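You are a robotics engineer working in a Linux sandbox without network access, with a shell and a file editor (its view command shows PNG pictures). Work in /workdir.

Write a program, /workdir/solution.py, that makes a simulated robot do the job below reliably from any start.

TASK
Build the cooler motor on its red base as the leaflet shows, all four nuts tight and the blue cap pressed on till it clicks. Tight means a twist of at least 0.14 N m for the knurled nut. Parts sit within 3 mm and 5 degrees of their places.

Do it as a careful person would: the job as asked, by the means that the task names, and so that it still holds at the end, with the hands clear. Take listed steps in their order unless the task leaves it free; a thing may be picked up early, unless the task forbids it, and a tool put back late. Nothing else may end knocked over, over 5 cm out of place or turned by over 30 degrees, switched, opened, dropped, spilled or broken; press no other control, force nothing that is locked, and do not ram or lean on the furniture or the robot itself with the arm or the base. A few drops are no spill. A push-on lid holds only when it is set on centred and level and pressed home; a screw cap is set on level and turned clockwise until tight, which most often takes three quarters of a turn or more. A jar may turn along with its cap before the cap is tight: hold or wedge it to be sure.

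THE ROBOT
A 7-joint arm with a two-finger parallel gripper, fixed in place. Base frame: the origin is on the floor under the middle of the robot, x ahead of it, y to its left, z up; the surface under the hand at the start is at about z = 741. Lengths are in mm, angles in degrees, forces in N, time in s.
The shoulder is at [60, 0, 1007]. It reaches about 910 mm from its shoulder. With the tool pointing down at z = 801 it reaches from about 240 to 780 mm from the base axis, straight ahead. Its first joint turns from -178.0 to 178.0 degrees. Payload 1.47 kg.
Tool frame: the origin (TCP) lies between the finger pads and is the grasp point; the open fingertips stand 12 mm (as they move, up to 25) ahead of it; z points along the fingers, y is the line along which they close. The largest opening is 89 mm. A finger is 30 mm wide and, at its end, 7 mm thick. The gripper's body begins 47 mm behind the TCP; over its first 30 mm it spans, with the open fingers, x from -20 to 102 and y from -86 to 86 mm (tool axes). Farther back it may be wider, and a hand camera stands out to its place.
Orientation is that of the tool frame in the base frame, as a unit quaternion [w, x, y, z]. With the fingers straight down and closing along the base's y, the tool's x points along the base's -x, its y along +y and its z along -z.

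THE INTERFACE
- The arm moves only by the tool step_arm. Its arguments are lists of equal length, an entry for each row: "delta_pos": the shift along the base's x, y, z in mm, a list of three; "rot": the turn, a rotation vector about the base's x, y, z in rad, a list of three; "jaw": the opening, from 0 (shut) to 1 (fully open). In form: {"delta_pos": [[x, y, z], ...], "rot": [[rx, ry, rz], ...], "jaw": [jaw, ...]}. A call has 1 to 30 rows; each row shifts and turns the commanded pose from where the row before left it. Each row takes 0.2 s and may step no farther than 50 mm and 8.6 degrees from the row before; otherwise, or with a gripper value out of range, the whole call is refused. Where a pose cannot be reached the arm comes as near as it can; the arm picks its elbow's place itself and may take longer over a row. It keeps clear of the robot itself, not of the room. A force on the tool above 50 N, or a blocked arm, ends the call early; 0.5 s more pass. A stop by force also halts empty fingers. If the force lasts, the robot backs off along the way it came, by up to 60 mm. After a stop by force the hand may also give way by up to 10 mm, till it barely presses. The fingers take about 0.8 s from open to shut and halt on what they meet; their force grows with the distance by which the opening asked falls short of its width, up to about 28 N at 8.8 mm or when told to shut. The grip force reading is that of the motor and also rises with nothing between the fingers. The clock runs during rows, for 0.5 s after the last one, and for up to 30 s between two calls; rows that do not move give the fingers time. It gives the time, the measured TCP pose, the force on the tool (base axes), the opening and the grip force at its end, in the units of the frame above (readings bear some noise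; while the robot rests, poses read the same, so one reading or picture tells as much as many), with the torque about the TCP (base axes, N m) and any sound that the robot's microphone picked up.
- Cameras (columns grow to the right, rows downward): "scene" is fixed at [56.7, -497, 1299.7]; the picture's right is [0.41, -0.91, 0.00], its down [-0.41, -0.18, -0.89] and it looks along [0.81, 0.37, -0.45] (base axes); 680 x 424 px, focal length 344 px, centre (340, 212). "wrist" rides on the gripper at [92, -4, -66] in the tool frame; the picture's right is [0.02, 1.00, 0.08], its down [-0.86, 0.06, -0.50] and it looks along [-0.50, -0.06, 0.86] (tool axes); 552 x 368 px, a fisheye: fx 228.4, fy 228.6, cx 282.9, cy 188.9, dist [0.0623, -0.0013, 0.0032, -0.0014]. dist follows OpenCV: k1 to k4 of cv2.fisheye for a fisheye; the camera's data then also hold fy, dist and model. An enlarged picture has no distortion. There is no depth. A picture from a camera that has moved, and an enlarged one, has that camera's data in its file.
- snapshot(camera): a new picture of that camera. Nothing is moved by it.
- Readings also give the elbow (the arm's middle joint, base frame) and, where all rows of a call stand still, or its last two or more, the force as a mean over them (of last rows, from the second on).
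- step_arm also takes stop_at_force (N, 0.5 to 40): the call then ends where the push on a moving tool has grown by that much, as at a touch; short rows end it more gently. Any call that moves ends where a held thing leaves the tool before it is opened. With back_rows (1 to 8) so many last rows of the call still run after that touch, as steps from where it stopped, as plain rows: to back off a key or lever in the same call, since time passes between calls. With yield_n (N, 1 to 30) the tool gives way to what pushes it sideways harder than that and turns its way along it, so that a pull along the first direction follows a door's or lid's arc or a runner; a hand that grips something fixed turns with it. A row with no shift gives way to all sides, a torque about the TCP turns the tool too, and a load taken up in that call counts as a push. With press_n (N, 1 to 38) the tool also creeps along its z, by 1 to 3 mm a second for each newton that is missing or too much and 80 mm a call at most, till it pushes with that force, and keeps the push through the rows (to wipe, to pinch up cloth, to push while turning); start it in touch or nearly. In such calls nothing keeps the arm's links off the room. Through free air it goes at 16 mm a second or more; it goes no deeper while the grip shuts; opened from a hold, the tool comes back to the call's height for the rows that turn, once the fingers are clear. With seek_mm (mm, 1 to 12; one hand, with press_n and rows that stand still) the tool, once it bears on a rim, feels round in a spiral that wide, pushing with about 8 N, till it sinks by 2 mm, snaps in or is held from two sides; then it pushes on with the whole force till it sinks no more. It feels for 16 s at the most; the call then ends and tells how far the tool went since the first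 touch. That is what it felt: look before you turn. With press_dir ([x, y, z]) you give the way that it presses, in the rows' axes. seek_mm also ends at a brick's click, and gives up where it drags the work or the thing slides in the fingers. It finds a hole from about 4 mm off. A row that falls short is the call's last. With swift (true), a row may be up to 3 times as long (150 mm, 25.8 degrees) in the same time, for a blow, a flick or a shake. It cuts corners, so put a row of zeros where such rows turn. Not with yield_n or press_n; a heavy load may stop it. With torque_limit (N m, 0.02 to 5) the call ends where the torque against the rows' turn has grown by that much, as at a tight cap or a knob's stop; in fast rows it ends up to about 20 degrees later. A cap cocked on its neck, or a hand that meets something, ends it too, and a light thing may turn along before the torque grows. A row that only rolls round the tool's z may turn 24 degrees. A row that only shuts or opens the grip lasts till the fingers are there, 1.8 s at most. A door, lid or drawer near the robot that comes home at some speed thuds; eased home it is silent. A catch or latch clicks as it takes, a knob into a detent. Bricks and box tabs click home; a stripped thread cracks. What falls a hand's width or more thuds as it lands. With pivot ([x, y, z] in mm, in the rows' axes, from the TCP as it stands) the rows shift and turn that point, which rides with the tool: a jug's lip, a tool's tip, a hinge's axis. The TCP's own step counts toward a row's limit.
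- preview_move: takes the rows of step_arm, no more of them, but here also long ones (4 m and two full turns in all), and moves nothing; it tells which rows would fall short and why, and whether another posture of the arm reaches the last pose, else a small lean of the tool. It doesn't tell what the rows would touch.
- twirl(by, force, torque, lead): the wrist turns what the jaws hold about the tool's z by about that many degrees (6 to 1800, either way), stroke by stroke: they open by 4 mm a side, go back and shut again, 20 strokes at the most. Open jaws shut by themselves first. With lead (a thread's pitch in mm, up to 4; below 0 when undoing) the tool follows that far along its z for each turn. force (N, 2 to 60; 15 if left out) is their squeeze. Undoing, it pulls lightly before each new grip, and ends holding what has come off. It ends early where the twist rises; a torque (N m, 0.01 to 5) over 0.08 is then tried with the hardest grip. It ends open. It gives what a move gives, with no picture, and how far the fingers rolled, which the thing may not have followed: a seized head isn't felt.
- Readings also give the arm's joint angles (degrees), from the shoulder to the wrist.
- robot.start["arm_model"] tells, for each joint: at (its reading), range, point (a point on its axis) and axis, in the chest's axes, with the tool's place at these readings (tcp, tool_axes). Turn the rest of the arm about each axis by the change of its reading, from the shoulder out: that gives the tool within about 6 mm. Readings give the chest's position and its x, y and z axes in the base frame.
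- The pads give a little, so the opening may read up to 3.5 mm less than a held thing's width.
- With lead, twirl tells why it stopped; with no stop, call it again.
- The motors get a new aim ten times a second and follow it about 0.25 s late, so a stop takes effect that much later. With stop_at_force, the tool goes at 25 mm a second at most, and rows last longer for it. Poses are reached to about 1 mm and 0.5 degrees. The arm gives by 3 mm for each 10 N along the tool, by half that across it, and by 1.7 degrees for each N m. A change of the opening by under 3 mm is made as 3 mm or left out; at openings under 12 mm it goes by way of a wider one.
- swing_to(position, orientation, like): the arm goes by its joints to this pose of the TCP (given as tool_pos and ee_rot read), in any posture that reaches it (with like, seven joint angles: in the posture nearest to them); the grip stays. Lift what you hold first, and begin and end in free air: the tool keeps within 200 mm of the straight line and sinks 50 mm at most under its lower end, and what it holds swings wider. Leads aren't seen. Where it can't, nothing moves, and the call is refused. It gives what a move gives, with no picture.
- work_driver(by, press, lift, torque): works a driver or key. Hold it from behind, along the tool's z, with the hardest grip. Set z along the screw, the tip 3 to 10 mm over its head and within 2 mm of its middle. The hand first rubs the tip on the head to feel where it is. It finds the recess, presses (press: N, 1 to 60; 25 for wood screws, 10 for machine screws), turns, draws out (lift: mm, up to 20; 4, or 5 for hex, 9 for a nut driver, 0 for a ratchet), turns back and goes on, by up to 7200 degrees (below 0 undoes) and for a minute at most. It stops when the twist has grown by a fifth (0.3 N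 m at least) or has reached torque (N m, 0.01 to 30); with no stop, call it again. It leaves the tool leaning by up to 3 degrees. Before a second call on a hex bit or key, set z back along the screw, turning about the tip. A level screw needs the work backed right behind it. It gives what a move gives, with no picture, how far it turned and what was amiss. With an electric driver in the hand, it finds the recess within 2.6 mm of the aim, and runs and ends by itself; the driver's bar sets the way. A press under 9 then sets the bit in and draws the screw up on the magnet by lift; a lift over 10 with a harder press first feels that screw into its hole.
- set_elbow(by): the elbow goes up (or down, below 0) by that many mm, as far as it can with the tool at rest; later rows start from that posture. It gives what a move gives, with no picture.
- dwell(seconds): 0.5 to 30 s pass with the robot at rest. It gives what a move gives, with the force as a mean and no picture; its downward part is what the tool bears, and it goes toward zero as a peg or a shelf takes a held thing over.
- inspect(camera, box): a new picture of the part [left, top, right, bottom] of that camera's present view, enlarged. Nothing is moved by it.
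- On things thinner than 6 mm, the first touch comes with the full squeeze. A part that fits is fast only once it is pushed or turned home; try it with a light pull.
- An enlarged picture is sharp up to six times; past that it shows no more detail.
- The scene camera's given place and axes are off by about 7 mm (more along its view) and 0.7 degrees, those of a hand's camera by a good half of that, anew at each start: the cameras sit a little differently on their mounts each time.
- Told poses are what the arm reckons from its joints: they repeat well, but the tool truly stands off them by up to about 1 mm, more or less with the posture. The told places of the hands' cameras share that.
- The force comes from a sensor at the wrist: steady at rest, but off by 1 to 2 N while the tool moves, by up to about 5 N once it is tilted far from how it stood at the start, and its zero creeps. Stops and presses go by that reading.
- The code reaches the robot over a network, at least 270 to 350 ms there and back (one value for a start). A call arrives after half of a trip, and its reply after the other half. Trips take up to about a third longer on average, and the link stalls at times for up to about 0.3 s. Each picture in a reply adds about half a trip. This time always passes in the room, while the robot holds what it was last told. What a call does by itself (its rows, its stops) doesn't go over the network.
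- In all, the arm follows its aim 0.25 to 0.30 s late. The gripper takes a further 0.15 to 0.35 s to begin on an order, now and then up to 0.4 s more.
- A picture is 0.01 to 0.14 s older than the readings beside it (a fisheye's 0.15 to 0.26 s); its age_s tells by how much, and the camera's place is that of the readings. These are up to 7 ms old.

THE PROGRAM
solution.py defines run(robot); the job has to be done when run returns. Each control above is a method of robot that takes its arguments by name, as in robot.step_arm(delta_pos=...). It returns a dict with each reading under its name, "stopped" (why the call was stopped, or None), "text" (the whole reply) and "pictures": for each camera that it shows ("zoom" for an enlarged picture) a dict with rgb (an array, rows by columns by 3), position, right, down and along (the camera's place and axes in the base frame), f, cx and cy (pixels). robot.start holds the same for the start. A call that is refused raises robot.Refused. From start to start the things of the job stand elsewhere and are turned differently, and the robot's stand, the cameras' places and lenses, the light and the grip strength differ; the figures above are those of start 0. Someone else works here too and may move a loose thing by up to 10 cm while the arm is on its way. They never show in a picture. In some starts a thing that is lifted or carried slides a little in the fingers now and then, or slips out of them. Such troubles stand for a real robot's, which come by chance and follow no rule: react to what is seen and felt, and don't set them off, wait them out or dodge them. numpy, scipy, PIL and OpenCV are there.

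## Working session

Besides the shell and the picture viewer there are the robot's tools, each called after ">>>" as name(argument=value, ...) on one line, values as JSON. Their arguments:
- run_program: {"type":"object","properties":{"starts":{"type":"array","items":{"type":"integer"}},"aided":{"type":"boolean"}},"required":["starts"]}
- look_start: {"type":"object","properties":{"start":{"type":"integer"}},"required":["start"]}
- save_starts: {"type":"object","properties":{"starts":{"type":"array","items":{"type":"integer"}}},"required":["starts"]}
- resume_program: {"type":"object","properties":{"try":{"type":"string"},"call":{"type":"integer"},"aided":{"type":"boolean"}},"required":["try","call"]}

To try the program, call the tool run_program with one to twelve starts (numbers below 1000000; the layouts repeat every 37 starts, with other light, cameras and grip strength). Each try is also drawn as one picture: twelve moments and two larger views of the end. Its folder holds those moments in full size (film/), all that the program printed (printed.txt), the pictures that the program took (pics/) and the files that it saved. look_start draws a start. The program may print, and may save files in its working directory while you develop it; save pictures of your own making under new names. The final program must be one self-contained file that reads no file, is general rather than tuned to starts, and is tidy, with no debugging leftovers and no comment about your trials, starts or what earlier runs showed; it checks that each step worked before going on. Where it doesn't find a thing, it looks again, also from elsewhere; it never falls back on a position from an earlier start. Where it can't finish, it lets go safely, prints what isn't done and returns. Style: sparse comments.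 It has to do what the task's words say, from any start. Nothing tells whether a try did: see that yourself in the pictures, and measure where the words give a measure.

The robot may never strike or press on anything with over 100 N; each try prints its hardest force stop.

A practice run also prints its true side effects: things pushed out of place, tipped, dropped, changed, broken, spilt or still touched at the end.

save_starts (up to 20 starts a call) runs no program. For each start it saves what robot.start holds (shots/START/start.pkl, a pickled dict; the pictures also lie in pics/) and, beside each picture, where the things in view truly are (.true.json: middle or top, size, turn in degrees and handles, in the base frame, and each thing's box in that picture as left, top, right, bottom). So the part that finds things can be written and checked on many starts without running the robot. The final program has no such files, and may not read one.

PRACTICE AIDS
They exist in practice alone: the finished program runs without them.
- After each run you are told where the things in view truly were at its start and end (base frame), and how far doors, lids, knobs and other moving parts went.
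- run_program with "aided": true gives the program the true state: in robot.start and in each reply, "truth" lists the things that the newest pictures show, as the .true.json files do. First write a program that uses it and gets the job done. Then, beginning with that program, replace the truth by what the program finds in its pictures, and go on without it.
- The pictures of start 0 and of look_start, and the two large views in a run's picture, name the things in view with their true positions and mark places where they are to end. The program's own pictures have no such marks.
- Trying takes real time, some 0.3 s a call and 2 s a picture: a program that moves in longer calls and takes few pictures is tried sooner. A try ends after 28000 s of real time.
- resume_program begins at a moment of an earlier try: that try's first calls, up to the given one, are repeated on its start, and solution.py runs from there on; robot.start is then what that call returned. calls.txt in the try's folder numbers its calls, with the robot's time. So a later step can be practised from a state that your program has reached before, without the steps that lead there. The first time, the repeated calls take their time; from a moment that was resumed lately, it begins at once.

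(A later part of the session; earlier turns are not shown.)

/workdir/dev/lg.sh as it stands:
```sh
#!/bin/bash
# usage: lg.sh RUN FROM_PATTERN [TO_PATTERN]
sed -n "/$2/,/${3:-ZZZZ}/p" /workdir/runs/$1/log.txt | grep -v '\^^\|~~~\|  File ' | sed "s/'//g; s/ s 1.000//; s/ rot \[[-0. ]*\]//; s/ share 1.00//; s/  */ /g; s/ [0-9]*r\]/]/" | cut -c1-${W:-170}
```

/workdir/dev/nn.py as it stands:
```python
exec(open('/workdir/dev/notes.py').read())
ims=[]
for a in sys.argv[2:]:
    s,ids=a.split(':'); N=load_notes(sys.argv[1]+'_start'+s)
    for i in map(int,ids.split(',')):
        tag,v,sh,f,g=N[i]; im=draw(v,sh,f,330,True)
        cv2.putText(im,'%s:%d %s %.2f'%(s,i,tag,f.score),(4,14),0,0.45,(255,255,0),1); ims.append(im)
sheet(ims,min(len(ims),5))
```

>>> run_program(starts=[0,2,3,4,11,12,13,16,17,18], aided=true)

```text
start 0: the program ran to its end; ended at 1300 s after 626 calls; force stops 0; side effects: none; picture: runs/026_start0/film.png
truly, at the start (base frame, mm): motor base middle [597.0, -34.0, 793.0], turned -88.0 degrees; sealed bearing middle [785.0, 108.0, 746.0], turned -67.0 degrees; sealed bearing middle [722.0, 193.0, 746.0], turned -78.0 degrees; stud spacer middle [576.0, 204.0, 764.0], turned -118.0 degrees; stud spacer middle [550.0, 153.0, 764.0], turned 134.0 degrees; stud spacer middle [573.0, 112.0, 764.0], turned -122.0 degrees; stud spacer middle [546.0, 93.0, 764.0], turned 80.0 degrees; stud spacer middle [600.0, 196.0, 764.0], turned 86.0 degrees; stud spacer middle [623.0, 168.0, 764.0], turned 132.0 degrees; stud spacer middle [601.0, 108.0, 764.0], turned 9.0 degrees; stud spacer middle [599.0, 78.0, 764.0], turned 132.0 degrees; rewound stator middle [531.0, -167.0, 762.0], turned -93.0 degrees; motor rotor middle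 [522.0, -324.0, 806.0], turned -114.0 degrees; bearing bracket middle [673.0, -199.0, 748.0], turned -123.0 degrees; shaft sleeve middle [751.0, 147.0, 750.0], turned -81.0 degrees; cooling fan middle [672.0, -339.0, 751.0], turned -68.0 degrees
truly, at the end (base frame, mm): motor base middle [597.0, -34.0, 793.0], turned -88.0 degrees; stud spacer middle [565.0, -67.0, 812.0], turned -82.0 degrees; stud spacer middle [630.0, -65.0, 767.0], turned 69.0 degrees; stud spacer middle [564.0, -3.0, 767.0], turned -153.0 degrees; stud spacer middle [564.0, -3.0, 812.0], turned 53.0 degrees; stud spacer middle [566.0, -67.0, 767.0], turned 109.0 degrees; stud spacer middle [630.0, -65.0, 812.0], turned 25.0 degrees; rewound stator middle [596.0, -34.0, 789.0], turned -88.0 degrees; motor rotor middle [597.0, -34.0, 826.0], turned -76.0 degrees; bearing bracket middle [597.0, -33.0, 832.0], turned -88.0 degrees; cooling fan middle [597.0, -33.0, 869.0], turned -44.0 degrees; knurled nut middle [566.0, -67.0, 837.0], turned -164.0 degrees; knurled nut middle [630.0, -65.0, 837.0], turned 147.0 degrees; knurled nut middle [564.0, -3.0, 837.0], turned 175.0 degrees; shaft cap middle [597.0, -34.0, 889.0], turned -101.0 degrees; peg board middle [585.0, 151.0, 751.0], turned -92.0 degrees

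start 2: the program ran to its end; ended at 1388 s after 653 calls; force stops 0; side effects: none; picture: runs/026_start2/film.png
truly, at the start (base frame, mm): motor base middle [641.0, -14.0, 791.0], turned -119.0 degrees; sealed bearing middle [740.0, 70.0, 742.0], turned -89.0 degrees; sealed bearing middle [811.0, 125.0, 742.0], turned -79.0 degrees; stud spacer middle [467.0, 232.0, 761.0], turned -68.0 degrees; stud spacer middle [468.0, 192.0, 761.0], turned 148.0 degrees; stud spacer middle [471.0, 166.0, 761.0], turned -115.0 degrees; stud spacer middle [477.0, 124.0, 761.0], turned -98.0 degrees; stud spacer middle [515.0, 245.0, 761.0], turned -11.0 degrees; stud spacer middle [542.0, 207.0, 761.0], turned 164.0 degrees; stud spacer middle [511.0, 145.0, 761.0], turned 179.0 degrees; stud spacer middle [511.0, 109.0, 761.0], turned -55.0 degrees; rewound stator middle [557.0, -206.0, 758.0], turned -104.0 degrees; motor rotor middle [582.0, -355.0, 805.0], turned -83.0 degrees; bearing bracket middle [710.0, -193.0, 744.0], turned -73.0 degrees; shaft sleeve middle [689.0, 154.0, 746.0], turned -99.0 degrees; cooling fan middle [793.0, -332.0, 748.0], turned -92.0 degrees
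truly, at the end (base frame, mm): motor base middle [640.0, -14.0, 791.0], turned -119.0 degrees; stud spacer middle [628.0, 30.0, 810.0], turned 7.0 degrees; stud spacer middle [596.0, -27.0, 810.0], turned -150.0 degrees; stud spacer middle [685.0, -2.0, 810.0], turned 106.0 degrees; rewound stator middle [641.0, -14.0, 787.0], turned -119.0 degrees; motor rotor middle [640.0, -14.0, 824.0], turned -78.0 degrees; bearing bracket middle [641.0, -14.0, 830.0], turned -29.0 degrees; cooling fan middle [640.0, -14.0, 868.0], turned -29.0 degrees; knurled nut middle [628.0, 31.0, 835.0], turned -170.0 degrees; knurled nut middle [596.0, -27.0, 835.0], turned 178.0 degrees; shaft cap middle [640.0, -14.0, 889.0], turned -65.0 degrees; peg board middle [505.0, 172.0, 747.0], turned -89.0 degrees

start 3: the program ran to its end; ended at 1431 s after 705 calls; force stops 0; side effects: none; picture: runs/026_start3/film.png
truly, at the start (base frame, mm): motor base middle [595.0, -3.0, 790.0], turned -80.0 degrees; sealed bearing middle [755.0, 12.0, 745.0], turned -78.0 degrees; sealed bearing middle [780.0, 80.0, 745.0], turned -103.0 degrees; stud spacer middle [554.0, 270.0, 762.0], turned 144.0 degrees; stud spacer middle [558.0, 238.0, 762.0], turned -119.0 degrees; stud spacer middle [554.0, 191.0, 762.0], turned -23.0 degrees; stud spacer middle [557.0, 144.0, 762.0], turned 39.0 degrees; stud spacer middle [587.0, 256.0, 762.0], turned -101.0 degrees; stud spacer middle [596.0, 195.0, 762.0], turned 126.0 degrees; stud spacer middle [587.0, 167.0, 762.0], turned -141.0 degrees; stud spacer middle [597.0, 140.0, 762.0], turned -48.0 degrees; rewound stator middle [485.0, -161.0, 760.0], turned -49.0 degrees; motor rotor middle [621.0, -309.0, 804.0],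 turned 152.0 degrees; bearing bracket middle [714.0, -344.0, 747.0], turned -87.0 degrees; shaft sleeve middle [656.0, 229.0, 748.0], turned -75.0 degrees; cooling fan middle [754.0, -153.0, 750.0], turned -64.0 degrees
truly, at the end (base frame, mm): motor base middle [594.0, -3.0, 790.0], turned -80.0 degrees; stud spacer middle [569.0, -39.0, 808.0], turned -39.0 degrees; stud spacer middle [558.0, 22.0, 808.0], turned -74.0 degrees; rewound stator middle [594.0, -3.0, 787.0], turned 10.0 degrees; motor rotor middle [594.0, -3.0, 821.0], turned -169.0 degrees; bearing bracket middle [594.0, -2.0, 828.0], turned -80.0 degrees; cooling fan middle [594.0, -3.0, 863.0], turned -35.0 degrees; knurled nut middle [569.0, -39.0, 832.0], turned 48.0 degrees; knurled nut middle [558.0, 22.0, 832.0], turned 9.0 degrees; shaft cap middle [594.0, -3.0, 883.0], turned -130.0 degrees; peg board middle [582.0, 198.0, 749.0], turned -86.0 degrees

start 4: the program ran to its end; ended at 1514 s after 659 calls; force stops 0; side effects: none; picture: runs/026_start4/film.png
truly, at the start (base frame, mm): motor base middle [665.0, 37.0, 800.0], turned -92.0 degrees; sealed bearing middle [691.0, 133.0, 754.0], turned -96.0 degrees; sealed bearing middle [701.0, 207.0, 754.0], turned -86.0 degrees; stud spacer middle [506.0, 253.0, 772.0], turned -141.0 degrees; stud spacer middle [520.0, 230.0, 772.0], turned -160.0 degrees; stud spacer middle [530.0, 164.0, 772.0], turned -160.0 degrees; stud spacer middle [534.0, 137.0, 772.0], turned -58.0 degrees; stud spacer middle [543.0, 286.0, 772.0], turned 139.0 degrees; stud spacer middle [543.0, 221.0, 772.0], turned 10.0 degrees; stud spacer middle [552.0, 199.0, 772.0], turned -2.0 degrees; stud spacer middle [555.0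, 156.0, 772.0], turned -27.0 degrees; rewound stator middle [521.0, -137.0, 769.0], turned -94.0 degrees; motor rotor middle [505.0, -258.0, 813.0], turned -72.0 degrees; bearing bracket middle [678.0, -317.0, 756.0], turned -83.0 degrees; shaft sleeve middle [748.0, 248.0, 757.0], turned -109.0 degrees; cooling fan middle [766.0, -128.0, 759.0], turned -79.0 degrees
truly, at the end (base frame, mm): motor base middle [665.0, 37.0, 800.0], turned -92.0 degrees; sealed bearing middle [684.0, 54.0, 774.0], turned -122.0 degrees; sealed bearing middle [665.0, 37.0, 772.0], turned -109.0 degrees; stud spacer middle [695.0, 5.0, 774.0], turned -18.0 degrees; stud spacer middle [636.0, 70.0, 774.0], turned -95.0 degrees; stud spacer middle [530.0, 164.0, 772.0], turned -160.0 degrees; stud spacer middle [534.0, 137.0, 772.0], turned -58.0 degrees; stud spacer middle [543.0, 221.0, 772.0], turned 10.0 degrees; stud spacer middle [633.0, 8.0, 774.0], turned 109.0 degrees; stud spacer middle [555.0, 156.0, 772.0], turned -27.0 degrees; rewound stator middle [665.0, 37.0, 799.0], turned -92.0 degrees; motor rotor middle [505.0, -288.0, 815.0], turned -130.0 degrees; bearing bracket middle [678.0, -317.0, 756.0], turned -83.0 degrees; shaft sleeve middle [748.0, 248.0, 757.0], turned -109.0 degrees; cooling fan middle [766.0, -128.0, 759.0], turned -79.0 degrees; knurled nut middle [683.0, 326.0, 755.0], turned -89.0 degrees

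start 11: the program ran to its end; ended at 1782 s after 852 calls; force stops 0; side effects: none; picture: runs/026_start11/film.png
truly, at the start (base frame, mm): motor base middle [630.0, -57.0, 802.0], turned -93.0 degrees; sealed bearing middle [761.0, -87.0, 755.0], turned -127.0 degrees; sealed bearing middle [814.0, 76.0, 755.0], turned -112.0 degrees; stud spacer middle [574.0, 274.0, 773.0], turned -171.0 degrees; stud spacer middle [584.0, 217.0, 773.0], turned 89.0 degrees; stud spacer middle [554.0, 154.0, 773.0], turned 130.0 degrees; stud spacer middle [565.0, 124.0, 773.0], turned 179.0 degrees; stud spacer middle [611.0, 247.0, 773.0], turned -70.0 degrees; stud spacer middle [626.0, 190.0, 773.0], turned 117.0 degrees; stud spacer middle [599.0, 165.0, 773.0], turned 121.0 degrees; stud spacer middle [583.0, 140.0, 773.0], turned 81.0 degrees; rewound stator middle [602.0, -194.0, 771.0], turned -88.0 degrees; motor rotor middle [615.0, -317.0, 816.0], turned -14.0 degrees; bearing bracket middle [723.0, -248.0, 757.0], turned -83.0 degrees; shaft sleeve middle [769.0, 143.0, 759.0], turned -103.0 degrees; cooling fan middle [702.0, -374.0, 761.0], turned -107.0 degrees
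truly, at the end (base frame, mm): motor base middle [630.0, -57.0, 802.0], turned -93.0 degrees; rewound stator middle [630.0, -57.0, 798.0], turned -93.0 degrees; motor rotor middle [630.0, -57.0, 834.0], turned 13.0 degrees; bearing bracket middle [630.0, -57.0, 840.0], turned -93.0 degrees; cooling fan middle [630.0, -57.0, 877.0], turned -93.0 degrees; knurled nut middle [597.0, -87.0, 845.0], turned -124.0 degrees; knurled nut middle [600.0, -24.0, 845.0], turned -151.0 degrees; shaft cap middle [630.0, -57.0, 897.0], turned -156.0 degrees; peg board middle [591.0, 193.0, 760.0], turned -106.0 degrees

start 12: the program ran to its end; ended at 1457 s after 736 calls; force stops 0; side effects: none; picture: runs/026_start12/film.png
truly, at the start (base frame, mm): motor base middle [669.0, 57.0, 789.0], turned -56.0 degrees; sealed bearing middle [746.0, 163.0, 744.0], turned -79.0 degrees; sealed bearing middle [743.0, 242.0, 744.0], turned -70.0 degrees; stud spacer middle [427.0, 239.0, 761.0], turned -46.0 degrees; stud spacer middle [435.0, 211.0, 761.0], turned 166.0 degrees; stud spacer middle [466.0, 165.0, 761.0], turned -69.0 degrees; stud spacer middle [464.0, 130.0, 761.0], turned -105.0 degrees; stud spacer middle [483.0, 266.0, 761.0], turned 96.0 degrees; stud spacer middle [478.0, 227.0, 761.0], turned 81.0 degrees; stud spacer middle [502.0, 213.0, 761.0], turned -112.0 degrees; stud spacer middle [511.0, 140.0, 761.0], turned -116.0 degrees; rewound stator middle [453.0, -53.0, 759.0], turned -109.0 degrees; motor rotor middle [512.0, -270.0, 802.0], turned -148.0 degrees; bearing bracket middle [726.0, -153.0, 746.0], turned -78.0 degrees; shaft sleeve middle [818.0, 240.0, 747.0], turned -80.0 degrees; cooling fan middle [743.0, -286.0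, 749.0], turned -99.0 degrees
truly, at the end (base frame, mm): motor base middle [669.0, 58.0, 789.0], turned -56.0 degrees; stud spacer middle [660.0, 16.0, 807.0], turned 163.0 degrees; rewound stator middle [669.0, 59.0, 785.0], turned -56.0 degrees; motor rotor middle [669.0, 58.0, 820.0], turned -83.0 degrees; bearing bracket middle [669.0, 59.0, 826.0], turned -56.0 degrees; cooling fan middle [669.0, 58.0, 862.0], turned -101.0 degrees; knurled nut middle [660.0, 16.0, 831.0], turned -125.0 degrees; knurled nut middle [626.0, 67.0, 831.0], turned 62.0 degrees; shaft cap middle [669.0, 58.0, 881.0], turned -74.0 degrees; peg board middle [471.0, 208.0, 748.0], turned -68.0 degrees; rotor block middle [511.0, -269.0, 747.0], turned -70.0 degrees

start 13: the program ran to its end; ended at 1377 s after 694 calls; force stops 0; side effects: none; picture: runs/026_start13/film.png
truly, at the start (base frame, mm): motor base middle [626.0, -47.0, 799.0], turned -57.0 degrees; sealed bearing middle [757.0, 94.0, 752.0], turned -115.0 degrees; sealed bearing middle [753.0, 171.0, 752.0], turned -87.0 degrees; stud spacer middle [577.0, 291.0, 770.0], turned 19.0 degrees; stud spacer middle [553.0, 221.0, 770.0], turned 76.0 degrees; stud spacer middle [543.0, 187.0, 770.0], turned -26.0 degrees; stud spacer middle [523.0, 152.0, 770.0], turned -161.0 degrees; stud spacer middle [617.0, 259.0, 770.0], turned 103.0 degrees; stud spacer middle [616.0, 192.0, 770.0], turned -9.0 degrees; stud spacer middle [592.0, 204.0, 770.0], turned 104.0 degrees; stud spacer middle [569.0, 156.0, 770.0], turned -38.0 degrees; rewound stator middle [562.0, -178.0, 768.0], turned -85.0 degrees; motor rotor middle [523.0, -323.0, 811.0], turned -91.0 degrees; bearing bracket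 middle [701.0, -203.0, 754.0], turned -105.0 degrees; shaft sleeve middle [675.0, 211.0, 756.0], turned -101.0 degrees; cooling fan middle [702.0, -403.0, 758.0], turned -101.0 degrees
truly, at the end (base frame, mm):

start 16: the program ran to its end; ended at 1369 s after 644 calls; force stops 0; side effects: none; picture: runs/026_start16/film.png
truly, at the start (base frame, mm): motor base middle [609.0, 69.0, 786.0], turned -110.0 degrees; sealed bearing middle [783.0, 228.0, 740.0], turned -82.0 degrees; sealed bearing middle [804.0, 134.0, 740.0], turned -48.0 degrees; stud spacer middle [493.0, 388.0, 758.0], turned -179.0 degrees; stud spacer middle [507.0, 324.0, 758.0], turned -70.0 degrees; stud spacer middle [483.0, 289.0, 758.0], turned 104.0 degrees; stud spacer middle [473.0, 263.0, 758.0], turned 37.0 degrees; stud spacer middle [564.0, 368.0, 758.0], turned -177.0 degrees; stud spacer middle [552.0, 302.0, 758.0], turned -119.0 degrees; stud spacer middle [520.0, 270.0, 758.0], turned 96.0 degrees; stud spacer middle [519.0, 230.0, 758.0], turned 135.0 degrees; rewound stator middle [542.0, -97.0, 756.0], turned -75.0 degrees; motor rotor middle [526.0, -227.0, 800.0], turned -82.0 degrees; bearing bracket middle [759.0, 15.0, 742.0], turned -129.0 degrees; shaft sleeve middle [683.0, 375.0, 744.0], turned -101.0 degrees; cooling fan middle [723.0, -193.0, 746.0], turned -67.0 degrees
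truly, at the end (base frame, mm): motor base middle [608.0, 69.0, 786.0], turned -110.0 degrees; stud spacer middle [569.0, 51.0, 804.0], turned 66.0 degrees; stud spacer middle [590.0, 110.0, 804.0], turned -66.0 degrees; stud spacer middle [648.0, 88.0, 804.0], turned 75.0 degrees; rewound stator middle [608.0, 69.0, 783.0], turned -110.0 degrees; motor rotor middle [609.0, 69.0, 818.0], turned -76.0 degrees; bearing bracket middle [608.0, 69.0, 824.0], turned -110.0 degrees; cooling fan middle [608.0, 69.0, 860.0], turned -50.0 degrees; knurled nut middle [590.0, 109.0, 829.0], turned -137.0 degrees; knurled nut middle [568.0, 51.0, 829.0], turned -139.0 degrees; shaft cap middle [609.0, 69.0, 880.0], turned -120.0 degrees; rotor block middle [526.0, -226.0, 744.0], turned -107.0 degrees; peg board middle [516.0, 312.0, 745.0], turned -103.0 degrees

start 17: the program ran to its end; ended at 1462 s after 690 calls; force stops 0; side effects: none; picture: runs/026_start17/film.png
truly, at the start (base frame, mm): motor base middle [599.0, -95.0, 787.0], turned -87.0 degrees; sealed bearing middle [717.0, 19.0, 740.0], turned -78.0 degrees; sealed bearing middle [701.0, 235.0, 740.0], turned -106.0 degrees; stud spacer middle [608.0, 184.0, 759.0], turned -162.0 degrees; stud spacer middle [596.0, 150.0, 759.0], turned 4.0 degrees; stud spacer middle [610.0, 107.0, 759.0], turned 61.0 degrees; stud spacer middle [586.0, 60.0, 759.0], turned 83.0 degrees; stud spacer middle [663.0, 181.0, 759.0], turned 128.0 degrees; stud spacer middle [635.0, 168.0, 759.0], turned 158.0 degrees; stud spacer middle [646.0, 124.0, 759.0], turned -161.0 degrees; stud spacer middle [644.0, 90.0, 759.0], turned 123.0 degrees; rewound stator middle [457.0, -184.0, 756.0], turned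 -98.0 degrees; motor rotor middle [596.0, -325.0, 801.0], turned -34.0 degrees; bearing bracket middle [654.0, -233.0, 742.0], turned -82.0 degrees; shaft sleeve middle [744.0, 87.0, 744.0], turned -109.0 degrees; cooling fan middle [726.0, -352.0, 746.0], turned -85.0 degrees
truly, at the end (base frame, mm): motor base middle [599.0, -95.0, 787.0], turned -87.0 degrees; stud spacer middle [633.0, -125.0, 806.0], turned -146.0 degrees; stud spacer middle [569.0, -128.0, 806.0], turned 146.0 degrees; stud spacer middle [566.0, -65.0, 806.0], turned 99.0 degrees; rewound stator middle [599.0, -95.0, 784.0], turned -87.0 degrees; motor rotor middle [599.0, -95.0, 819.0], turned 1.0 degrees; bearing bracket middle [599.0, -95.0, 826.0], turned -87.0 degrees; cooling fan middle [599.0, -95.0, 862.0], turned -42.0 degrees; knurled nut middle [569.0, -128.0, 831.0], turned 121.0 degrees; knurled nut middle [632.0, -125.0, 831.0], turned 2.0 degrees; knurled nut middle [566.0, -65.0, 831.0], turned -24.0 degrees; shaft cap middle [599.0, -95.0, 882.0], turned -111.0 degrees; peg board middle [619.0, 134.0, 745.0], turned -100.0 degrees

start 18: the program ran to its end; ended at 650 s after 310 calls; force stops 0; side effects: none; picture: runs/026_start18/film.png
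truly, at the start (base frame, mm): motor base middle [607.0, 21.0, 795.0], turned -99.0 degrees; sealed bearing middle [753.0, 59.0, 748.0], turned -63.0 degrees; sealed bearing middle [754.0, 203.0, 748.0], turned -70.0 degrees; stud spacer middle [437.0, 260.0, 766.0], turned -64.0 degrees; stud spacer middle [451.0, 218.0, 766.0], turned -177.0 degrees; stud spacer middle [447.0, 178.0, 766.0], turned -138.0 degrees; stud spacer middle [463.0, 155.0, 766.0], turned -21.0 degrees; stud spacer middle [490.0, 291.0, 766.0], turned -86.0 degrees; stud spacer middle [490.0, 243.0, 766.0], turned 6.0 degrees; stud spacer middle [481.0, 205.0, 766.0], turned -168.0 degrees; stud spacer middle [529.0, 174.0, 766.0], turned -68.0 degrees; rewound stator middle [508.0, -125.0, 764.0], turned -110.0 degrees; motor rotor middle [580.0, -215.0, 807.0], turned -79.0 degrees; bearing bracket middle [759.0, -203.0, 750.0], turned -61.0 degrees; shaft sleeve middle [645.0, 330.0, 752.0], turned -68.0 degrees; cooling fan middle [759.0, -46.0, 754.0], turned -77.0 degrees
truly, at the end (base frame, mm): motor base middle [696.0, 91.0, 795.0], turned -119.0 degrees; sealed bearing middle [696.0, 91.0, 767.0], turned -97.0 degrees; sealed bearing middle [754.0, 203.0, 748.0], turned -70.0 degrees; stud spacer middle [684.0, 133.0, 769.0], turned -52.0 degrees; stud spacer middle [451.0, 218.0, 766.0], turned -177.0 degrees; stud spacer middle [447.0, 178.0, 766.0], turned -138.0 degrees; stud spacer middle [463.0, 155.0, 766.0], turned -21.0 degrees; stud spacer middle [708.0, 48.0, 769.0], turned -94.0 degrees; stud spacer middle [490.0, 243.0, 766.0], turned 6.0 degrees; stud spacer middle [481.0, 205.0, 766.0], turned -168.0 degrees; stud spacer middle [739.0, 102.0, 769.0], turned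 -73.0 degrees; rewound stator middle [508.0, -125.0, 764.0], turned -110.0 degrees; motor rotor middle [580.0, -215.0, 807.0], turned -79.0 degrees; bearing bracket middle [759.0, -203.0, 750.0], turned -61.0 degrees; shaft sleeve middle [645.0, 330.0, 752.0], turned -68.0 degrees; cooling fan middle [759.0, -46.0, 754.0], turned -77.0 degrees
```

```bash
cd /workdir; cat > dev/tr.sh <<'EOF'
#!/bin/bash
cd /workdir
for d in runs/$1_*; do r=$(basename $d); echo "== $r"; dev/lg.sh $r . | grep 'TROUBLE\|SLID\|ALL DONE\|Error\|Stuck\|Trouble\|passed its' | cut -c1-110; done
EOF
chmod +x dev/tr.sh; dev/tr.sh 026
```

```text
== 026_start0
[315 601s] TROUBLE the bearing is not where it was
[625 1296s] ALL DONE
== 026_start11
[392 766s] TROUBLE the part slipped out of the fingers
[422 822s] TROUBLE the part slipped out of the fingers
[457 884s] SLID [0.19 0.04 1.36] [0.01 0.34 0. ] 0.833 0.882
[495 994s] TROUBLE the part slipped out of the fingers
[525 1050s] TROUBLE the part slipped out of the fingers
[681 1427s] SLID [-62.18 2.44 52.74] [-0.01 6.2 -0. ] 0.171 0.563
[764 1622s] TROUBLE the part slipped out of the fingers
[851 1778s] ALL DONE
== 026_start12
[185 348s] SLID [1. 0.36 7.66] [ 0.04 3.35 -0.46] 0.636 0.604
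[403 742s] TROUBLE the part slipped out of the fingers
[557 1107s] TROUBLE the part slipped out of the fingers
[659 1324s] TROUBLE the part slipped out of the fingers
[735 1453s] ALL DONE
== 026_start13
[693 1373s] ALL DONE
== 026_start16
[643 1365s] ALL DONE
== 026_start17
[689 1459s] ALL DONE
== 026_start18
[143 283s] TROUBLE the spacer left the fingers
[171 344s] TROUBLE the spacer is not where it was
[193 391s] TROUBLE the spacer is not where it was
[215 440s] TROUBLE the spacer is not where it was
[240 494s] TROUBLE something is in the way of the spacer
[262 543s] TROUBLE the spacer is not where it was
[287 598s] TROUBLE something is in the way of the spacer
[309 646s] TROUBLE the spacer is not where it was
== 026_start2
[652 1384s] ALL DONE
== 026_start3
[304 570s] TROUBLE the bracket is not where it was
[704 1428s] ALL DONE
== 026_start4
[66 127s] TROUBLE the part slipped out of the fingers
[96 187s] TROUBLE the part slipped out of the fingers
[123 243s] TROUBLE the bearing is not where it was
[168 327s] SLID [-1.32 -0.02 -1.62] [ -0.12 -11.74 0.01] 0.802 0.861
[168 327s] TROUBLE the bearing sits askew in the fingers
[199 393s] TROUBLE the part slipped out of the fingers
[409 806s] TROUBLE the part slipped out of the fingers
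[454 915s] SLID [-18.35 -2.02 18.2 ] [0.02 5.89 0. ] 0.3 0.556
[461 934s] TROUBLE the rotor is not where it was
[496 1010s] TROUBLE no rotor is found within reach
[531 1116s] TROUBLE no rotor is found within reach
[566 1221s] TROUBLE no rotor is found within reach
[601 1327s] TROUBLE no rotor is found within reach
[636 1434s] TROUBLE no rotor is found within reach
[658 1510s] TROUBLE the rotor is not where it was
```

```bash
cd /workdir && W=330 dev/lg.sh 026_start18 '^\[12[0-9] ' '^\[24[0-9] ' | grep -v 'push \|down '
```

```text
[124 242s] #20 fitted spacer score 0.54 d(tool) [-0.08 -0.94 -0.15]
[124 242s] seat 16.676 None 0.155 
[125 244s] ===== lower spacer 0 195 MB
[125 244s] pick spacer [436.74 259.81 752.55] 0 24.591 0 0.0 12.129 fit
[127 249s] #21 spot spacer score 0.73 d(tool) [ 0.36 -0.4 -0. ]
[133 259s] #22 spot spacer score 0.72 d(tool) [-0.64 0.09 -0. ]
[134 261s] grip 12.2 27.7 [ 0.2 -0.1 0.1] [-0.18 -0.11 39.82]
[135 261s] #23 hand spacer score 0.83 share 0.74 d(tool) [ 0.15 -0.16 -0.19] rot [ 0.04 -0.66 0. ]
[135 261s] carry [ 88 88 88 88 73 72 72 72 83 127 171 215]
[137 269s] #24 base score 0.74 d(tool) [0.08 0.07 0. ] rot [ 0. 0. -0.01]
[138 269s] #25 stud score 0.79 d(tool) [0.05 0.4 0. ] s 0.997
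[139 269s] #26 hand spacer score 0.85 share 0.74 d(tool) [-0.24 -0.03 0.11] rot [ 0. -0.28 -0. ]
[143 283s] TROUBLE the spacer left the fingers
[143 283s] carry [154 154 132 88 67]
[168 322s] things [(board, 481, 213, 0.72), (stand, 541, -259, 0.96), (fan, 759, -45, 0.96), (stator, 508, -125, 0.79), (bracket, 759, -203, 0.84), (rotor, 580, -214, 0.5), (bearing, 754, 203, 0.89), (nut, 691, 232, 0.95), (nut, 621, 235, 0.95), (nut, 625, 199, 0.94), (nut, 700, 296, 0.93), (cap, 630, 372, 0.7), (spacer, 490, 24
[168 322s] pick spacer [682.35 136.32 743.08] 0 12.355 0 0.0 12.129 fit
[171 344s] #27 spot spacer score 0.28 d(tool) [ 0.86 3.96 -0.01]
[171 344s] TROUBLE the spacer is not where it was
[190 370s] things [(board, 481, 213, 0.7), (stand, 540, -259, 0.97), (fan, 759, -46, 0.96), (stator, 508, -125, 0.9), (bracket, 759, -203, 0.83), (rotor, 580, -214, 0.58), (bearing, 754, 203, 0.91), (nut, 625, 199, 0.95), (nut, 692, 232, 0.94), (nut, 621, 235, 0.93), (nut, 700, 296, 0.91), (cap, 630, 372, 0.79), (spacer, 490, 24
[190 370s] pick spacer [738.19 107.27 743.08] 0 8.988 0 0.0 12.129 fit
[193 391s] #28 spot spacer score 0.29 d(tool) [-0.63 4.89 -0.01]
[193 391s] TROUBLE the spacer is not where it was
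[212 417s] things [(board, 482, 211, 0.71), (stand, 540, -259, 0.95), (fan, 759, -46, 0.96), (stator, 508, -125, 0.77), (bracket, 759, -203, 0.82), (rotor, 580, -214, 0.56), (bearing, 754, 203, 0.9), (nut, 692, 232, 0.95), (nut, 621, 235, 0.95), (nut, 701, 296, 0.94), (nut, 625, 199, 0.94), (cap, 630, 372, 0.69), (spacer, 462, 1
[212 417s] pick spacer [682.23 127.45 743.08] 0 11.576 0 0.0 12.129 fit
[215 440s] #29 spot spacer score 0.24 d(tool) [ 1.88 -4.61 0.01]
[215 440s] TROUBLE the spacer is not where it was
[234 466s] things [(board, 481, 213, 0.72), (stand, 540, -259, 0.96), (fan, 759, -46, 0.97), (stator, 508, -125, 0.87), (bracket, 759, -203, 0.83), (rotor, 580, -214, 0.63), (bearing, 754, 204, 0.9), (nut, 621, 235, 0.95), (nut, 691, 233, 0.92), (nut, 625, 200, 0.92), (nut, 701, 297, 0.9), (cap, 630, 372, 0.74), (spacer, 490, 24
[234 466s] pick spacer [739.38 98.29 743.08] 0 8.232 0 0.0 12.129 fit
[237 487s] #30 spot spacer score 0.31 d(tool) [ 0.16 -4.16 0.01]
[240 494s] TROUBLE something is in the way of the spacer
```

View /workdir/runs/026_start18/film.png

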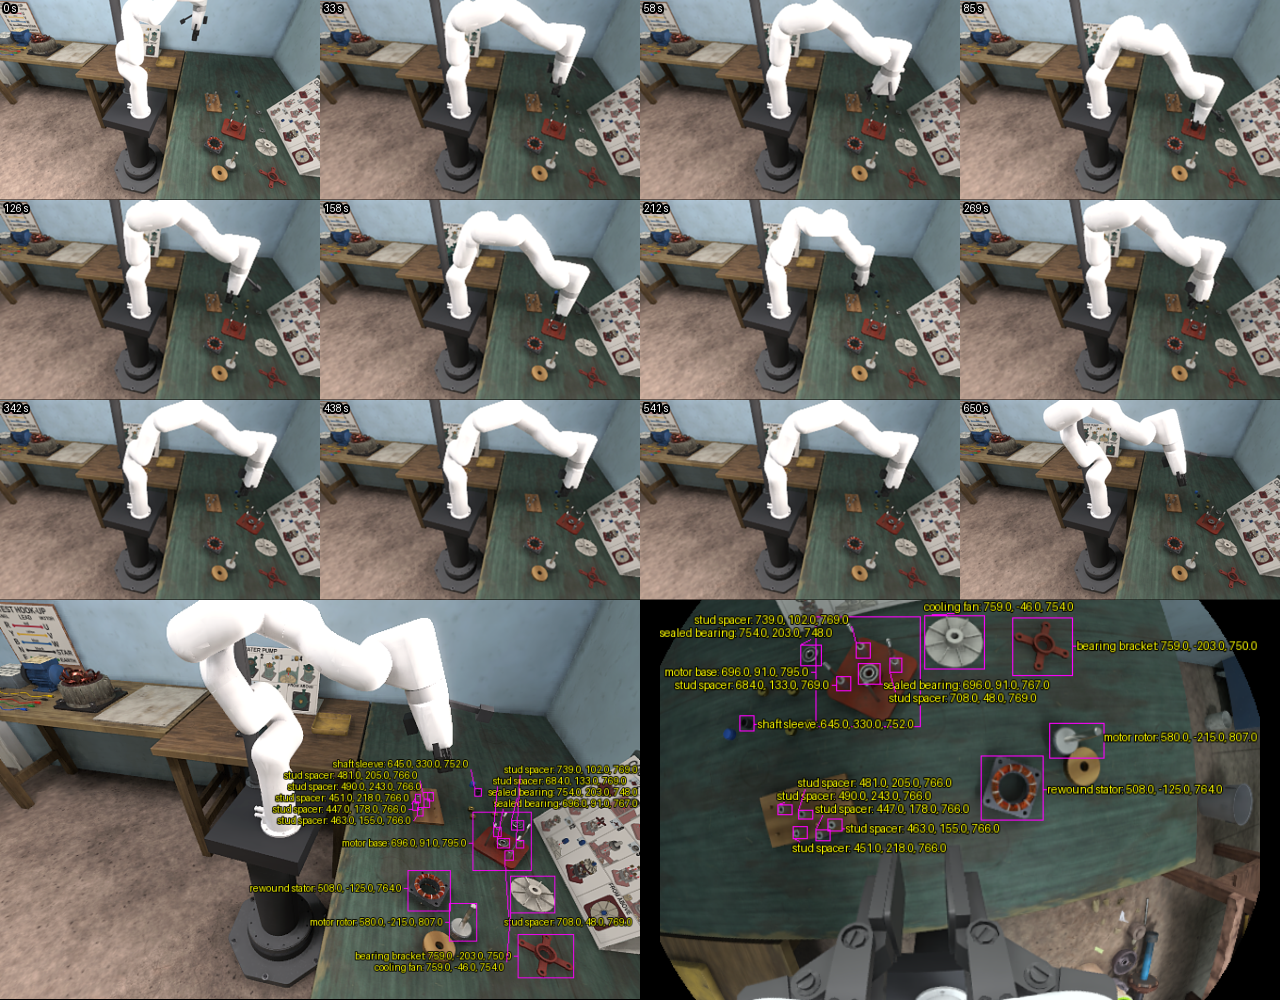

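```bash
cd /workdir && W=200 dev/lg.sh 026_start18 '^\[139 ' '^\[168 '; sed -n 139,152p runs/026_start18/calls.txt | tr '\n' ';'; echo; W=420 dev/lg.sh 026_start4 '^\[6[0-9] ' '^\[531 ' | grep -v 'push \|down \|carry\|grip ' | sed 's/things .*(cap/things ..(cap/' | cut -c1-330 | head -70
```

```text
[139 269s] #26 hand spacer score 0.85 share 0.74 d(tool) [-0.24 -0.03 0.11] rot [ 0. -0.28 -0. ]
[141 276s] down 97.8 97.451 [-0.18 0.08] [ 0. 0. -0.1]
[142 278s] down 77.8 77.879 [-0.43 -0.24] [ 0.4 -0.2 -0.5]
[143 283s] TROUBLE the spacer left the fingers
[143 283s] carry [154 154 132 88 67]
[148 293s] set down [686.01 133.06 743.08] [-1.55 0.35 24.4 ] [13.9, 42.8, -2.3, 82.2, 1.4, 55.1, -0.8] [-1.1 1.5 -3.9]
[168 322s] things [(board, 481, 213, 0.72), (stand, 541, -259, 0.96), (fan, 759, -45, 0.96), (stator, 508, -125, 0.79), (bracket, 759, -203, 0.84), (rotor, 580, -214, 0.5), (bearing, 754, 203, 0.89), 
139 270.2 s inspect;140 274.1 s step_arm;141 275.8 s step_arm;142 278.1 s step_arm;143 283.1 s step_arm;144 288.0 s step_arm;145 289.3 s step_arm;146 290.6 s step_arm;147 291.9 s step_arm;148 293.3 s step_arm;149 295.2 s step_arm;150 298.0 s step_arm;151 300.1 s step_arm;152 302.8 s swing_to;
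[60 114s] #2 spot bearing score 0.81 d(tool) [ 0.74 -0.56 -0. ] rot [ 0. -0. 0.01]
[62 116s] #3 hand bearing score 0.87 share 0.97 d(tool) [-0.6 -0.21 0.95] rot [-0. -0.15 -0. ]
[64 123s] #4 base score 0.68 d(tool) [-0.18 0.16 0. ] rot [ 0. 0. -0.01]
[65 123s] #5 hand bearing score 0.88 share 0.97 d(tool) [-0.07 0.02 0.06] rot [-0.02 -0.09 -0. ]
[66 127s] * {stopped: stopped in row 14: the held thing left the tool; the commanded pose is}
[66 127s] SLIP True [658.9 37.1 813.9] [659.4 37.32 806.36]
[66 127s] TROUBLE the part slipped out of the fingers
[86 154s] things ..(cap, 646, 125, 0.77), (spacer, 506, 252, 0.94), (spacer, 543, 286, 0.94), (spacer, 555, 156, 0.9), (
[86 154s] pick bearing [690.69 132.93 748.01] 0 -18.098 0 4.0 29.78 fit
[89 175s] #6 spot bearing score 0.72 d(tool) [ 0.05 -0.32 -0. ]
[93 182s] #7 spot bearing score 0.82 d(tool) [0.35 0.01 0. ] rot [ 0. 0. -0.01]
[95 184s] #8 hand bearing score 0.87 share 0.97 d(tool) [-0.52 -0.19 0.72] rot [-0.13 -0.23 0. ]
[96 187s] * {stopped: stopped in row 5: the held thing left the tool; the commanded pose is }
[96 187s] SLIP True [687.3 134.5 850.7] [583.69 41.62 951.88]
[96 187s] TROUBLE the part slipped out of the fingers
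[116 215s] things ..(cap, 646, 125, 0.8), (spacer, 551, 198, 0.93), (spacer, 542, 220, 0.89), (spacer, 542, 286, 0.89), (s
[116 215s] pick bearing [690.11 132.13 748.01] 0 -28.157 0 4.0 29.78 fit
[119 236s] #9 spot bearing score 0.62 d(tool) [-0.04 -0.41 -0. ] rot [-0. -0. 0.01]
[123 243s] #10 spot bearing score 0.03 d(tool) [ 3.04 -2.12 0. ]
[123 243s] TROUBLE the bearing is not where it was
[142 270s] things ..(cap, 646, 125, 0.77), (spacer, 543, 285, 0.94), (spacer, 555, 155, 0.9), (spacer, 506, 252, 0.88), 
[142 270s] pick bearing [721.51 195.24 748.01] 0 16.443 0 4.0 29.78 fit
[145 291s] #11 spot bearing score 0.68 d(tool) [ 0.26 -0.3 0. ]
[149 298s] #12 spot bearing score 0.79 d(tool) [0.65 0.16 0. ]
[151 300s] #13 hand bearing score 0.86 share 0.97 d(tool) [-0.45 -0.23 0.4 ] rot [ 0.08 -0.13 0. ]
[153 307s] #14 base score 0.72 d(tool) [-0.07 0.1 -0. ] rot [0. 0. 0.01]
[154 307s] #15 hand bearing score 0.87 share 0.97 d(tool) [-0.01 0.01 -0.01] rot [ 0.06 -0.05 -0. ]
[164 324s] PUSHED 29.165
[167 327s] #16 hand bearing score 0.71 share 0.97 d(tool) [-0.46 -0. -2.25] rot [ -0.1 -10.37 -0.02]
[168 327s] #17 hand bearing score 0.80 share 0.97 d(tool) [-1.32 -0.02 -1.62] rot [ -0.12 -11.74 0.01]
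[168 327s] SLID [-1.32 -0.02 -1.62] [ -0.12 -11.74 0.01] 0.802 0.861
[168 327s] TROUBLE the bearing sits askew in the fingers
[169 333s] * {stopped: stopped in row 15: the held thing left the tool; the commanded pose is, heard: thud}
[169 333s] SLIP True [526.2 24.3 827. ] [515.94 23.76 794.88]
[189 360s] things ..(cap, 645, 125, 0.8), (spacer, 542, 220, 0.94), (spacer, 542, 285, 0.93), (spacer, 506, 252, 0.91), (s
[189 360s] pick bearing [566.65 29.47 748.01] 0 3.329 0 4.0 29.78 fit
[192 381s] #18 spot bearing score 0.72 d(tool) [ 0.31 -0.14 0. ]
[196 388s] #19 spot bearing score 0.78 d(tool) [ 0.53 -0.34 0. ]
[198 390s] #20 hand bearing score 0.88 share 0.97 d(tool) [-0.63 -0.22 0.86] rot [-0.03 -0.16 -0. ]
[199 393s] * {stopped: stopped in row 7: the held thing left the tool; the commanded pose is }
[199 393s] SLIP True [547.9 35.2 804.4] [583.68 41.72 952.16]
[199 393s] TROUBLE the part slipped out of the fingers
[219 420s] things ..(cap, 646, 125, 0.81), (spacer, 542, 220, 0.93), (spacer, 519, 229, 0.92), (spacer, 533, 137, 0.88), (sp
[219 420s] pick bearing [566.67 32.14 748.01] 0 3.63 0 4.0 29.78 fit
[222 442s] #21 spot bearing score 0.72 d(tool) [ 0.23 0.21 -0. ]
[226 449s] #22 spot bearing score 0.82 d(tool) [ 0.11 -0.16 -0. ]
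[228 451s] #23 hand bearing score 0.88 share 0.97 d(tool) [-0.5 -0.19 0.54] rot [-0.01 -0.18 -0. ]
[230 456s] #24 base score 0.72 d(tool) [-0.18 -0.13 -0. ]
[231 456s] #25 hand bearing score 0.88 share 0.97 d(tool) [-0.03 0. 0.03] rot [-0.01 -0.07 -0. ]
[246 480s] PUSHED 25.171
[249 485s] * {stopped: stopped in row 1: the held thing left the tool; the commanded pose is }
[263 504s] #26 fitted bearing score 0.38 d(tool) [ 0.18 -0.3 -1.18]
[263 504s] seat 25.171 12.031 1.178 
[265 508s] #27 base score 0.70 d(tool) [ 0.32 0.04 -0. ]
[279 537s] #28 fitted bearing score 0.83 d(tool) [-0.06 -0.38 1.02]
[279 537s] seat 30.331 -0.569 -1.025 
[280 539s] ===== lower spacer 0 188 MB
[280 539s] pick spacer [542.04 285.36 757.38] 0 30.625 0 0.0 12.01 fit
[282 546s] #29 spot spacer score 0.69 d(tool) [ 0.23 -0.09 -0. ]
[286 553s] #30 spot spacer score 0.70 d(tool) [ 0.39 -0.32 0. ]
[288 555s] #31 hand spacer score 0.76 share 0.68 d(tool) [-0.16 -0.21 -0.02] rot [-0.01 -0.77 0. ]
[290 562s] #32 base score 0.73 d(tool) [ 0.08 -0.19 0. ] rot [ 0. -0. -0.06]
[291 562s] #33 stud score 0.82 d(tool) [-0.06 -0.01 -0. ] s 1.001
[292 562s] #34 hand spacer score 0.76 share 0.68 d(tool) [-0.15 -0.03 0.11] rot [-0. -0.19 0. ]
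[299 580s] #35 fitted spacer score 0.62 d(tool) [-0.12 0.24 0.43]
[299 580s] seat 18.211 None -0.433 
[300 582s] ===== lower spacer 3 188 MB
[300 582s] pick spacer [505.72 252.32 757.38] 0 -60.486 0 0.0 12.01 fit
[302 591s] #36 spot spacer score 0.67 d(tool) [-0.06 -0.18 0. ] rot [ 0. -0. -0.01]
[306 598s] #37 spot spacer score 0.74 d(tool) [ 0.49 -0.24 0. ]
```

```bash
cd /workdir && grep 'things' runs/026_start4/log.txt | sed "s/'//g" | sed 's/(spacer[^)]*), *//g; s/(nut[^)]*), *//g; s/(fan[^)]*), *//; s/(board[^)]*), *//; s/(bracket[^)]*), *//; s/(cap[^)]*), *//' | cut -c1-220 | head -12; W=200 dev/lg.sh 026_start4 '===== stator' '^\[496 ' | grep -v 'things'; python3 dev/nn.py 026 4:14,24,26,27,32
```

```text
[53 86s 128r] things [(stand, 505, -258, 0.75), (stator, 520, -136, 0.62), (rotor, 505, -258, 0.48), (bearing, 690, 133, 0.92), (bearing, 700, 207, 0.87), (sleeve, 747, 247, 0.65)] {}
[86 154s 187r] things [(stand, 504, -257, 0.76), (stator, 521, -136, 0.59), (rotor, 504, -257, 0.47), (bearing, 691, 133, 0.91), (bearing, 667, 38, 0.79), (sleeve, 747, 247, 0.65)] {}
[116 215s 236r] things [(stand, 504, -258, 0.64), (stator, 520, -137, 0.86), (rotor, 504, -257, 0.47), (bearing, 690, 132, 0.92), (bearing, 667, 37, 0.75), (sleeve, 747, 247, 0.67)] {}
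[142 270s 279r] things [(stand, 504, -258, 0.76), (stator, 521, -137, 0.59), (rotor, 504, -258, 0.54), (bearing, 722, 195, 0.87), (bearing, 667, 37, 0.83), (sleeve, 747, 247, 0.67)] {}
[189 360s 365r] things [(stand, 504, -258, 0.73), (stator, 520, -137, 0.86), (rotor, 504, -258, 0.44), (bearing, 567, 29, 0.9), (bearing, 666, 37, 0.83), (sleeve, 747, 247, 0.65)] {}
[219 420s 413r] things [(stand, 505, -258, 0.7), (stator, 520, -137, 0.85), (rotor, 504, -257, 0.49), (bearing, 567, 32, 0.9), (bearing, 667, 37, 0.86), (sleeve, 747, 247, 0.68)] {}
[429 833s 819r] things [(stand, 503, -257, 0.97), (sleeve, 747, 247, 0.64), (rotor, 488, -137, 0.68, 100)] {bearing: 1}
[480 960s 963r] things [(stand, 503, -257, 0.63), (sleeve, 747, 247, 0.67)] {rotor: 1, bearing: 1}
[496 1010s 1042r] things [(stand, 503, -257, 0.63), (sleeve, 747, 247, 0.67)] {rotor: 1, bearing: 1}
[515 1065s 1138r] things [(stand, 503, -257, 0.69), (sleeve, 747, 247, 0.65)] {rotor: 1, bearing: 1}
[531 1116s 1219r] things [(stand, 503, -257, 0.69), (sleeve, 747, 247, 0.65)] {rotor: 1, bearing: 1}
[550 1171s 1310r] things [(stand, 503, -257, 0.65), (sleeve, 747, 247, 0.67)] {rotor: 1, bearing: 1}
[367 724s] ===== stator None 188 MB
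[367 724s] pick stator [ 520.11 -136.55 748.01] 0 355.642 0 4.0 78.502 fit
[369 728s] #57 spot stator score 0.64 d(tool) [ 0.56 -0.03 0. ] rot [-0. -0. 0.01]
[373 736s] #58 spot stator score 0.58 d(tool) [-0.44 -0.41 -0. ] rot [ 0. -0. 0.17]
[374 739s] grip 78.8 27.9 [-2.2 -0.2 1.3] [ 3.36 -0. 27.32]
[375 739s] #59 hand stator score 0.56 share 0.92 d(tool) [ 0.37 -0.23 -0.22] rot [ 0.02 -0.57 0.02]
[375 739s] carry [ 52 52 52 56 56 56 97 141 180]
[377 745s] #60 base score 0.70 d(tool) [ 0.26 -0.02 -0. ] rot [ 0. -0. 0.11]
[378 745s] #61 hand stator score 0.60 share 0.92 d(tool) [-0.05 0.07 0.1 ] rot [ 0.03 0.04 -0. ]
[380 751s] down 86.4 85.804 [ 0.16 -0.12] [0.2 0.1 0.2]
[381 753s] down 66.4 66.037 [ 0.11 -0.23] [0.9 0.7 0.3]
[382 757s] down 26.7 32.984 [ 0.01 -0.23] [1.7 0.6 1.6]
[383 758s] push [1.7 1.9 6.8] [661.7 37.5 806.8] [-1.36 -0.16 -3.3 ]
[384 760s] push [-0.4 0.6 11.2] [661.7 37.6 806.6] [-1.85 0.25 -6.04]
[385 761s] PUSHED 32.363
[391 771s] push [0.6 0.4 4.4] [660.3 37.6 839.8] [-1.1 -0.45 -3.1 ]
[392 774s] push [-3.2 3.8 13.2] [660.7 40.6 840.9] [-2.43 -3.4 -8.2 ]
[393 776s] push [-1. 1.1 17.2] [659.8 40.2 838.9] [ -4.65 -1.99 -12.2 ]
[394 778s] push [-0.7 2.4 22.2] [659.7 40.6 837.7] [ -6.28 -2.15 -17. ]
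[395 780s] * {stopped: stopped in row 1: the held thing left the tool; the commanded pose is }
[399 785s] #62 fitted stator score 0.35 d(tool) [ 0.08 0.05 -3.5 ] rot [ 0.02 -0. -0.57]
[399 785s] seat 32.363 1.241 3.5 
[400 787s] ===== rotor None 188 MB
[400 787s] pick rotor [ 504.48 -257.41 749.11] 0 -30.076 0 0.0 11.424 fit
[402 792s] #63 spot rotor score 0.48 d(tool) [0.09 0.28 0. ]
[406 800s] #64 spot rotor score 0.66 d(tool) [ 0.2 -0.04 -0. ] rot [-0. 0. -0.01]
[407 802s] grip 11.2 27.7 [ 1. -0.1 -0.3] [ 0.03 -0.1 116.86]
[408 802s] #65 hand rotor score 0.60 share 0.89 d(tool) [-0.02 -0.45 -0.61] rot [ 0.11 -0.43 -0. ]
[408 802s] carry [146 146 146 142 142 142 142 142 160 204 248 292]
[409 806s] * {stopped: stopped in row 14: the held thing left the tool; the commanded pose is}
[409 806s] SLIP True [514.7 -78.2 889.9] [ 583.63 41.85 1039.87]
[409 806s] TROUBLE the part slipped out of the fingers
[429 833s] pick rotor [ 487.7 -136.77 775.74] 100 296.216 0 0 11.424 move
[432 871s] #66 spot rotor score 0.75 d(tool) [-1.72 -0.23 -0. ] rot [-0. -0. 0.11]
[436 878s] #67 spot rotor score 0.70 d(tool) [-1.33 -0.29 -0. ] rot [ 0. -0. 0.13]
[437 880s] grip 10.8 27.4 [-0.2 -1. -0.1] [60.16 0. 1.79]
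[438 880s] #68 hand rotor score 0.66 d(tool) [ 0.3 -0.14 -0.06] rot [ 0.01 0.2 -0. ]
[438 880s] carry [70 70 70 70 70 75 75 70 70]
[440 888s] #69 hand rotor score 0.66 d(tool) [-0.08 0.01 -0. ] rot [ 0. 0.02 -0. ]
[441 891s] set down [ 551.65 -442.68 775.74] [ 0.66 0.32 -0.43] [-37.6, 38.6, -5.1, 95.0, 4.1, 46.5, -2.4] [ 0.6 -1.3 -1.4]
[442 893s] pick rotor [ 551.65 -442.68 775.74] 100 -41.996 55 -15 11.424 right
[444 898s] #70 spot rotor score 0.79 share 0.78 d(tool) [0.73 3.17 1.04] rot [-0.03 0. 0.02]
[448 905s] #71 spot rotor score 0.52 d(tool) [ 0.22 -0.53 0.31] rot [ 0.46 -0. -0.32]
[449 907s] grip 11.2 27.9 [ 3.1 -0.2 -1.4] [42.51 -0. 65.4 ]
[450 907s] #72 hand rotor score 0.56 d(tool) [-1.03 0.25 0.59] rot [ 0.06 -0.83 -0. ]
[450 907s] carry [ 75 75 82 95 104 109 114 114 112 112]
[453 915s] #73 hand rotor score 0.23 d(tool) [-1.77 0.68 1.48] rot [-0.01 -0.1 -0. ]
[454 915s] #74 hand rotor score 0.30 d(tool) [-18.35 -2.02 18.2 ] rot [0.02 5.89 0. ]
[454 915s] SLID [-18.35 -2.02 18.2 ] [0.02 5.89 0. ] 0.3 0.556
[454 915s] carry [109 107 105 105]
[456 923s] set down [ 503.19 -256.94 749.01] [0.49 0.21 5.82] [-60.1, 56.6, 18.9, 65.1, 18.6, 97.7, 42.4] [-5.2 -1.2 -3.1]
[458 927s] pick rotor [ 503.19 -256.94 749.01] 0 -30.103 0 0.0 11.424 fit
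[461 934s] #75 spot rotor score 0.19 d(tool) [-6.8 5.36 -0.02]
[461 934s] TROUBLE the rotor is not where it was
```

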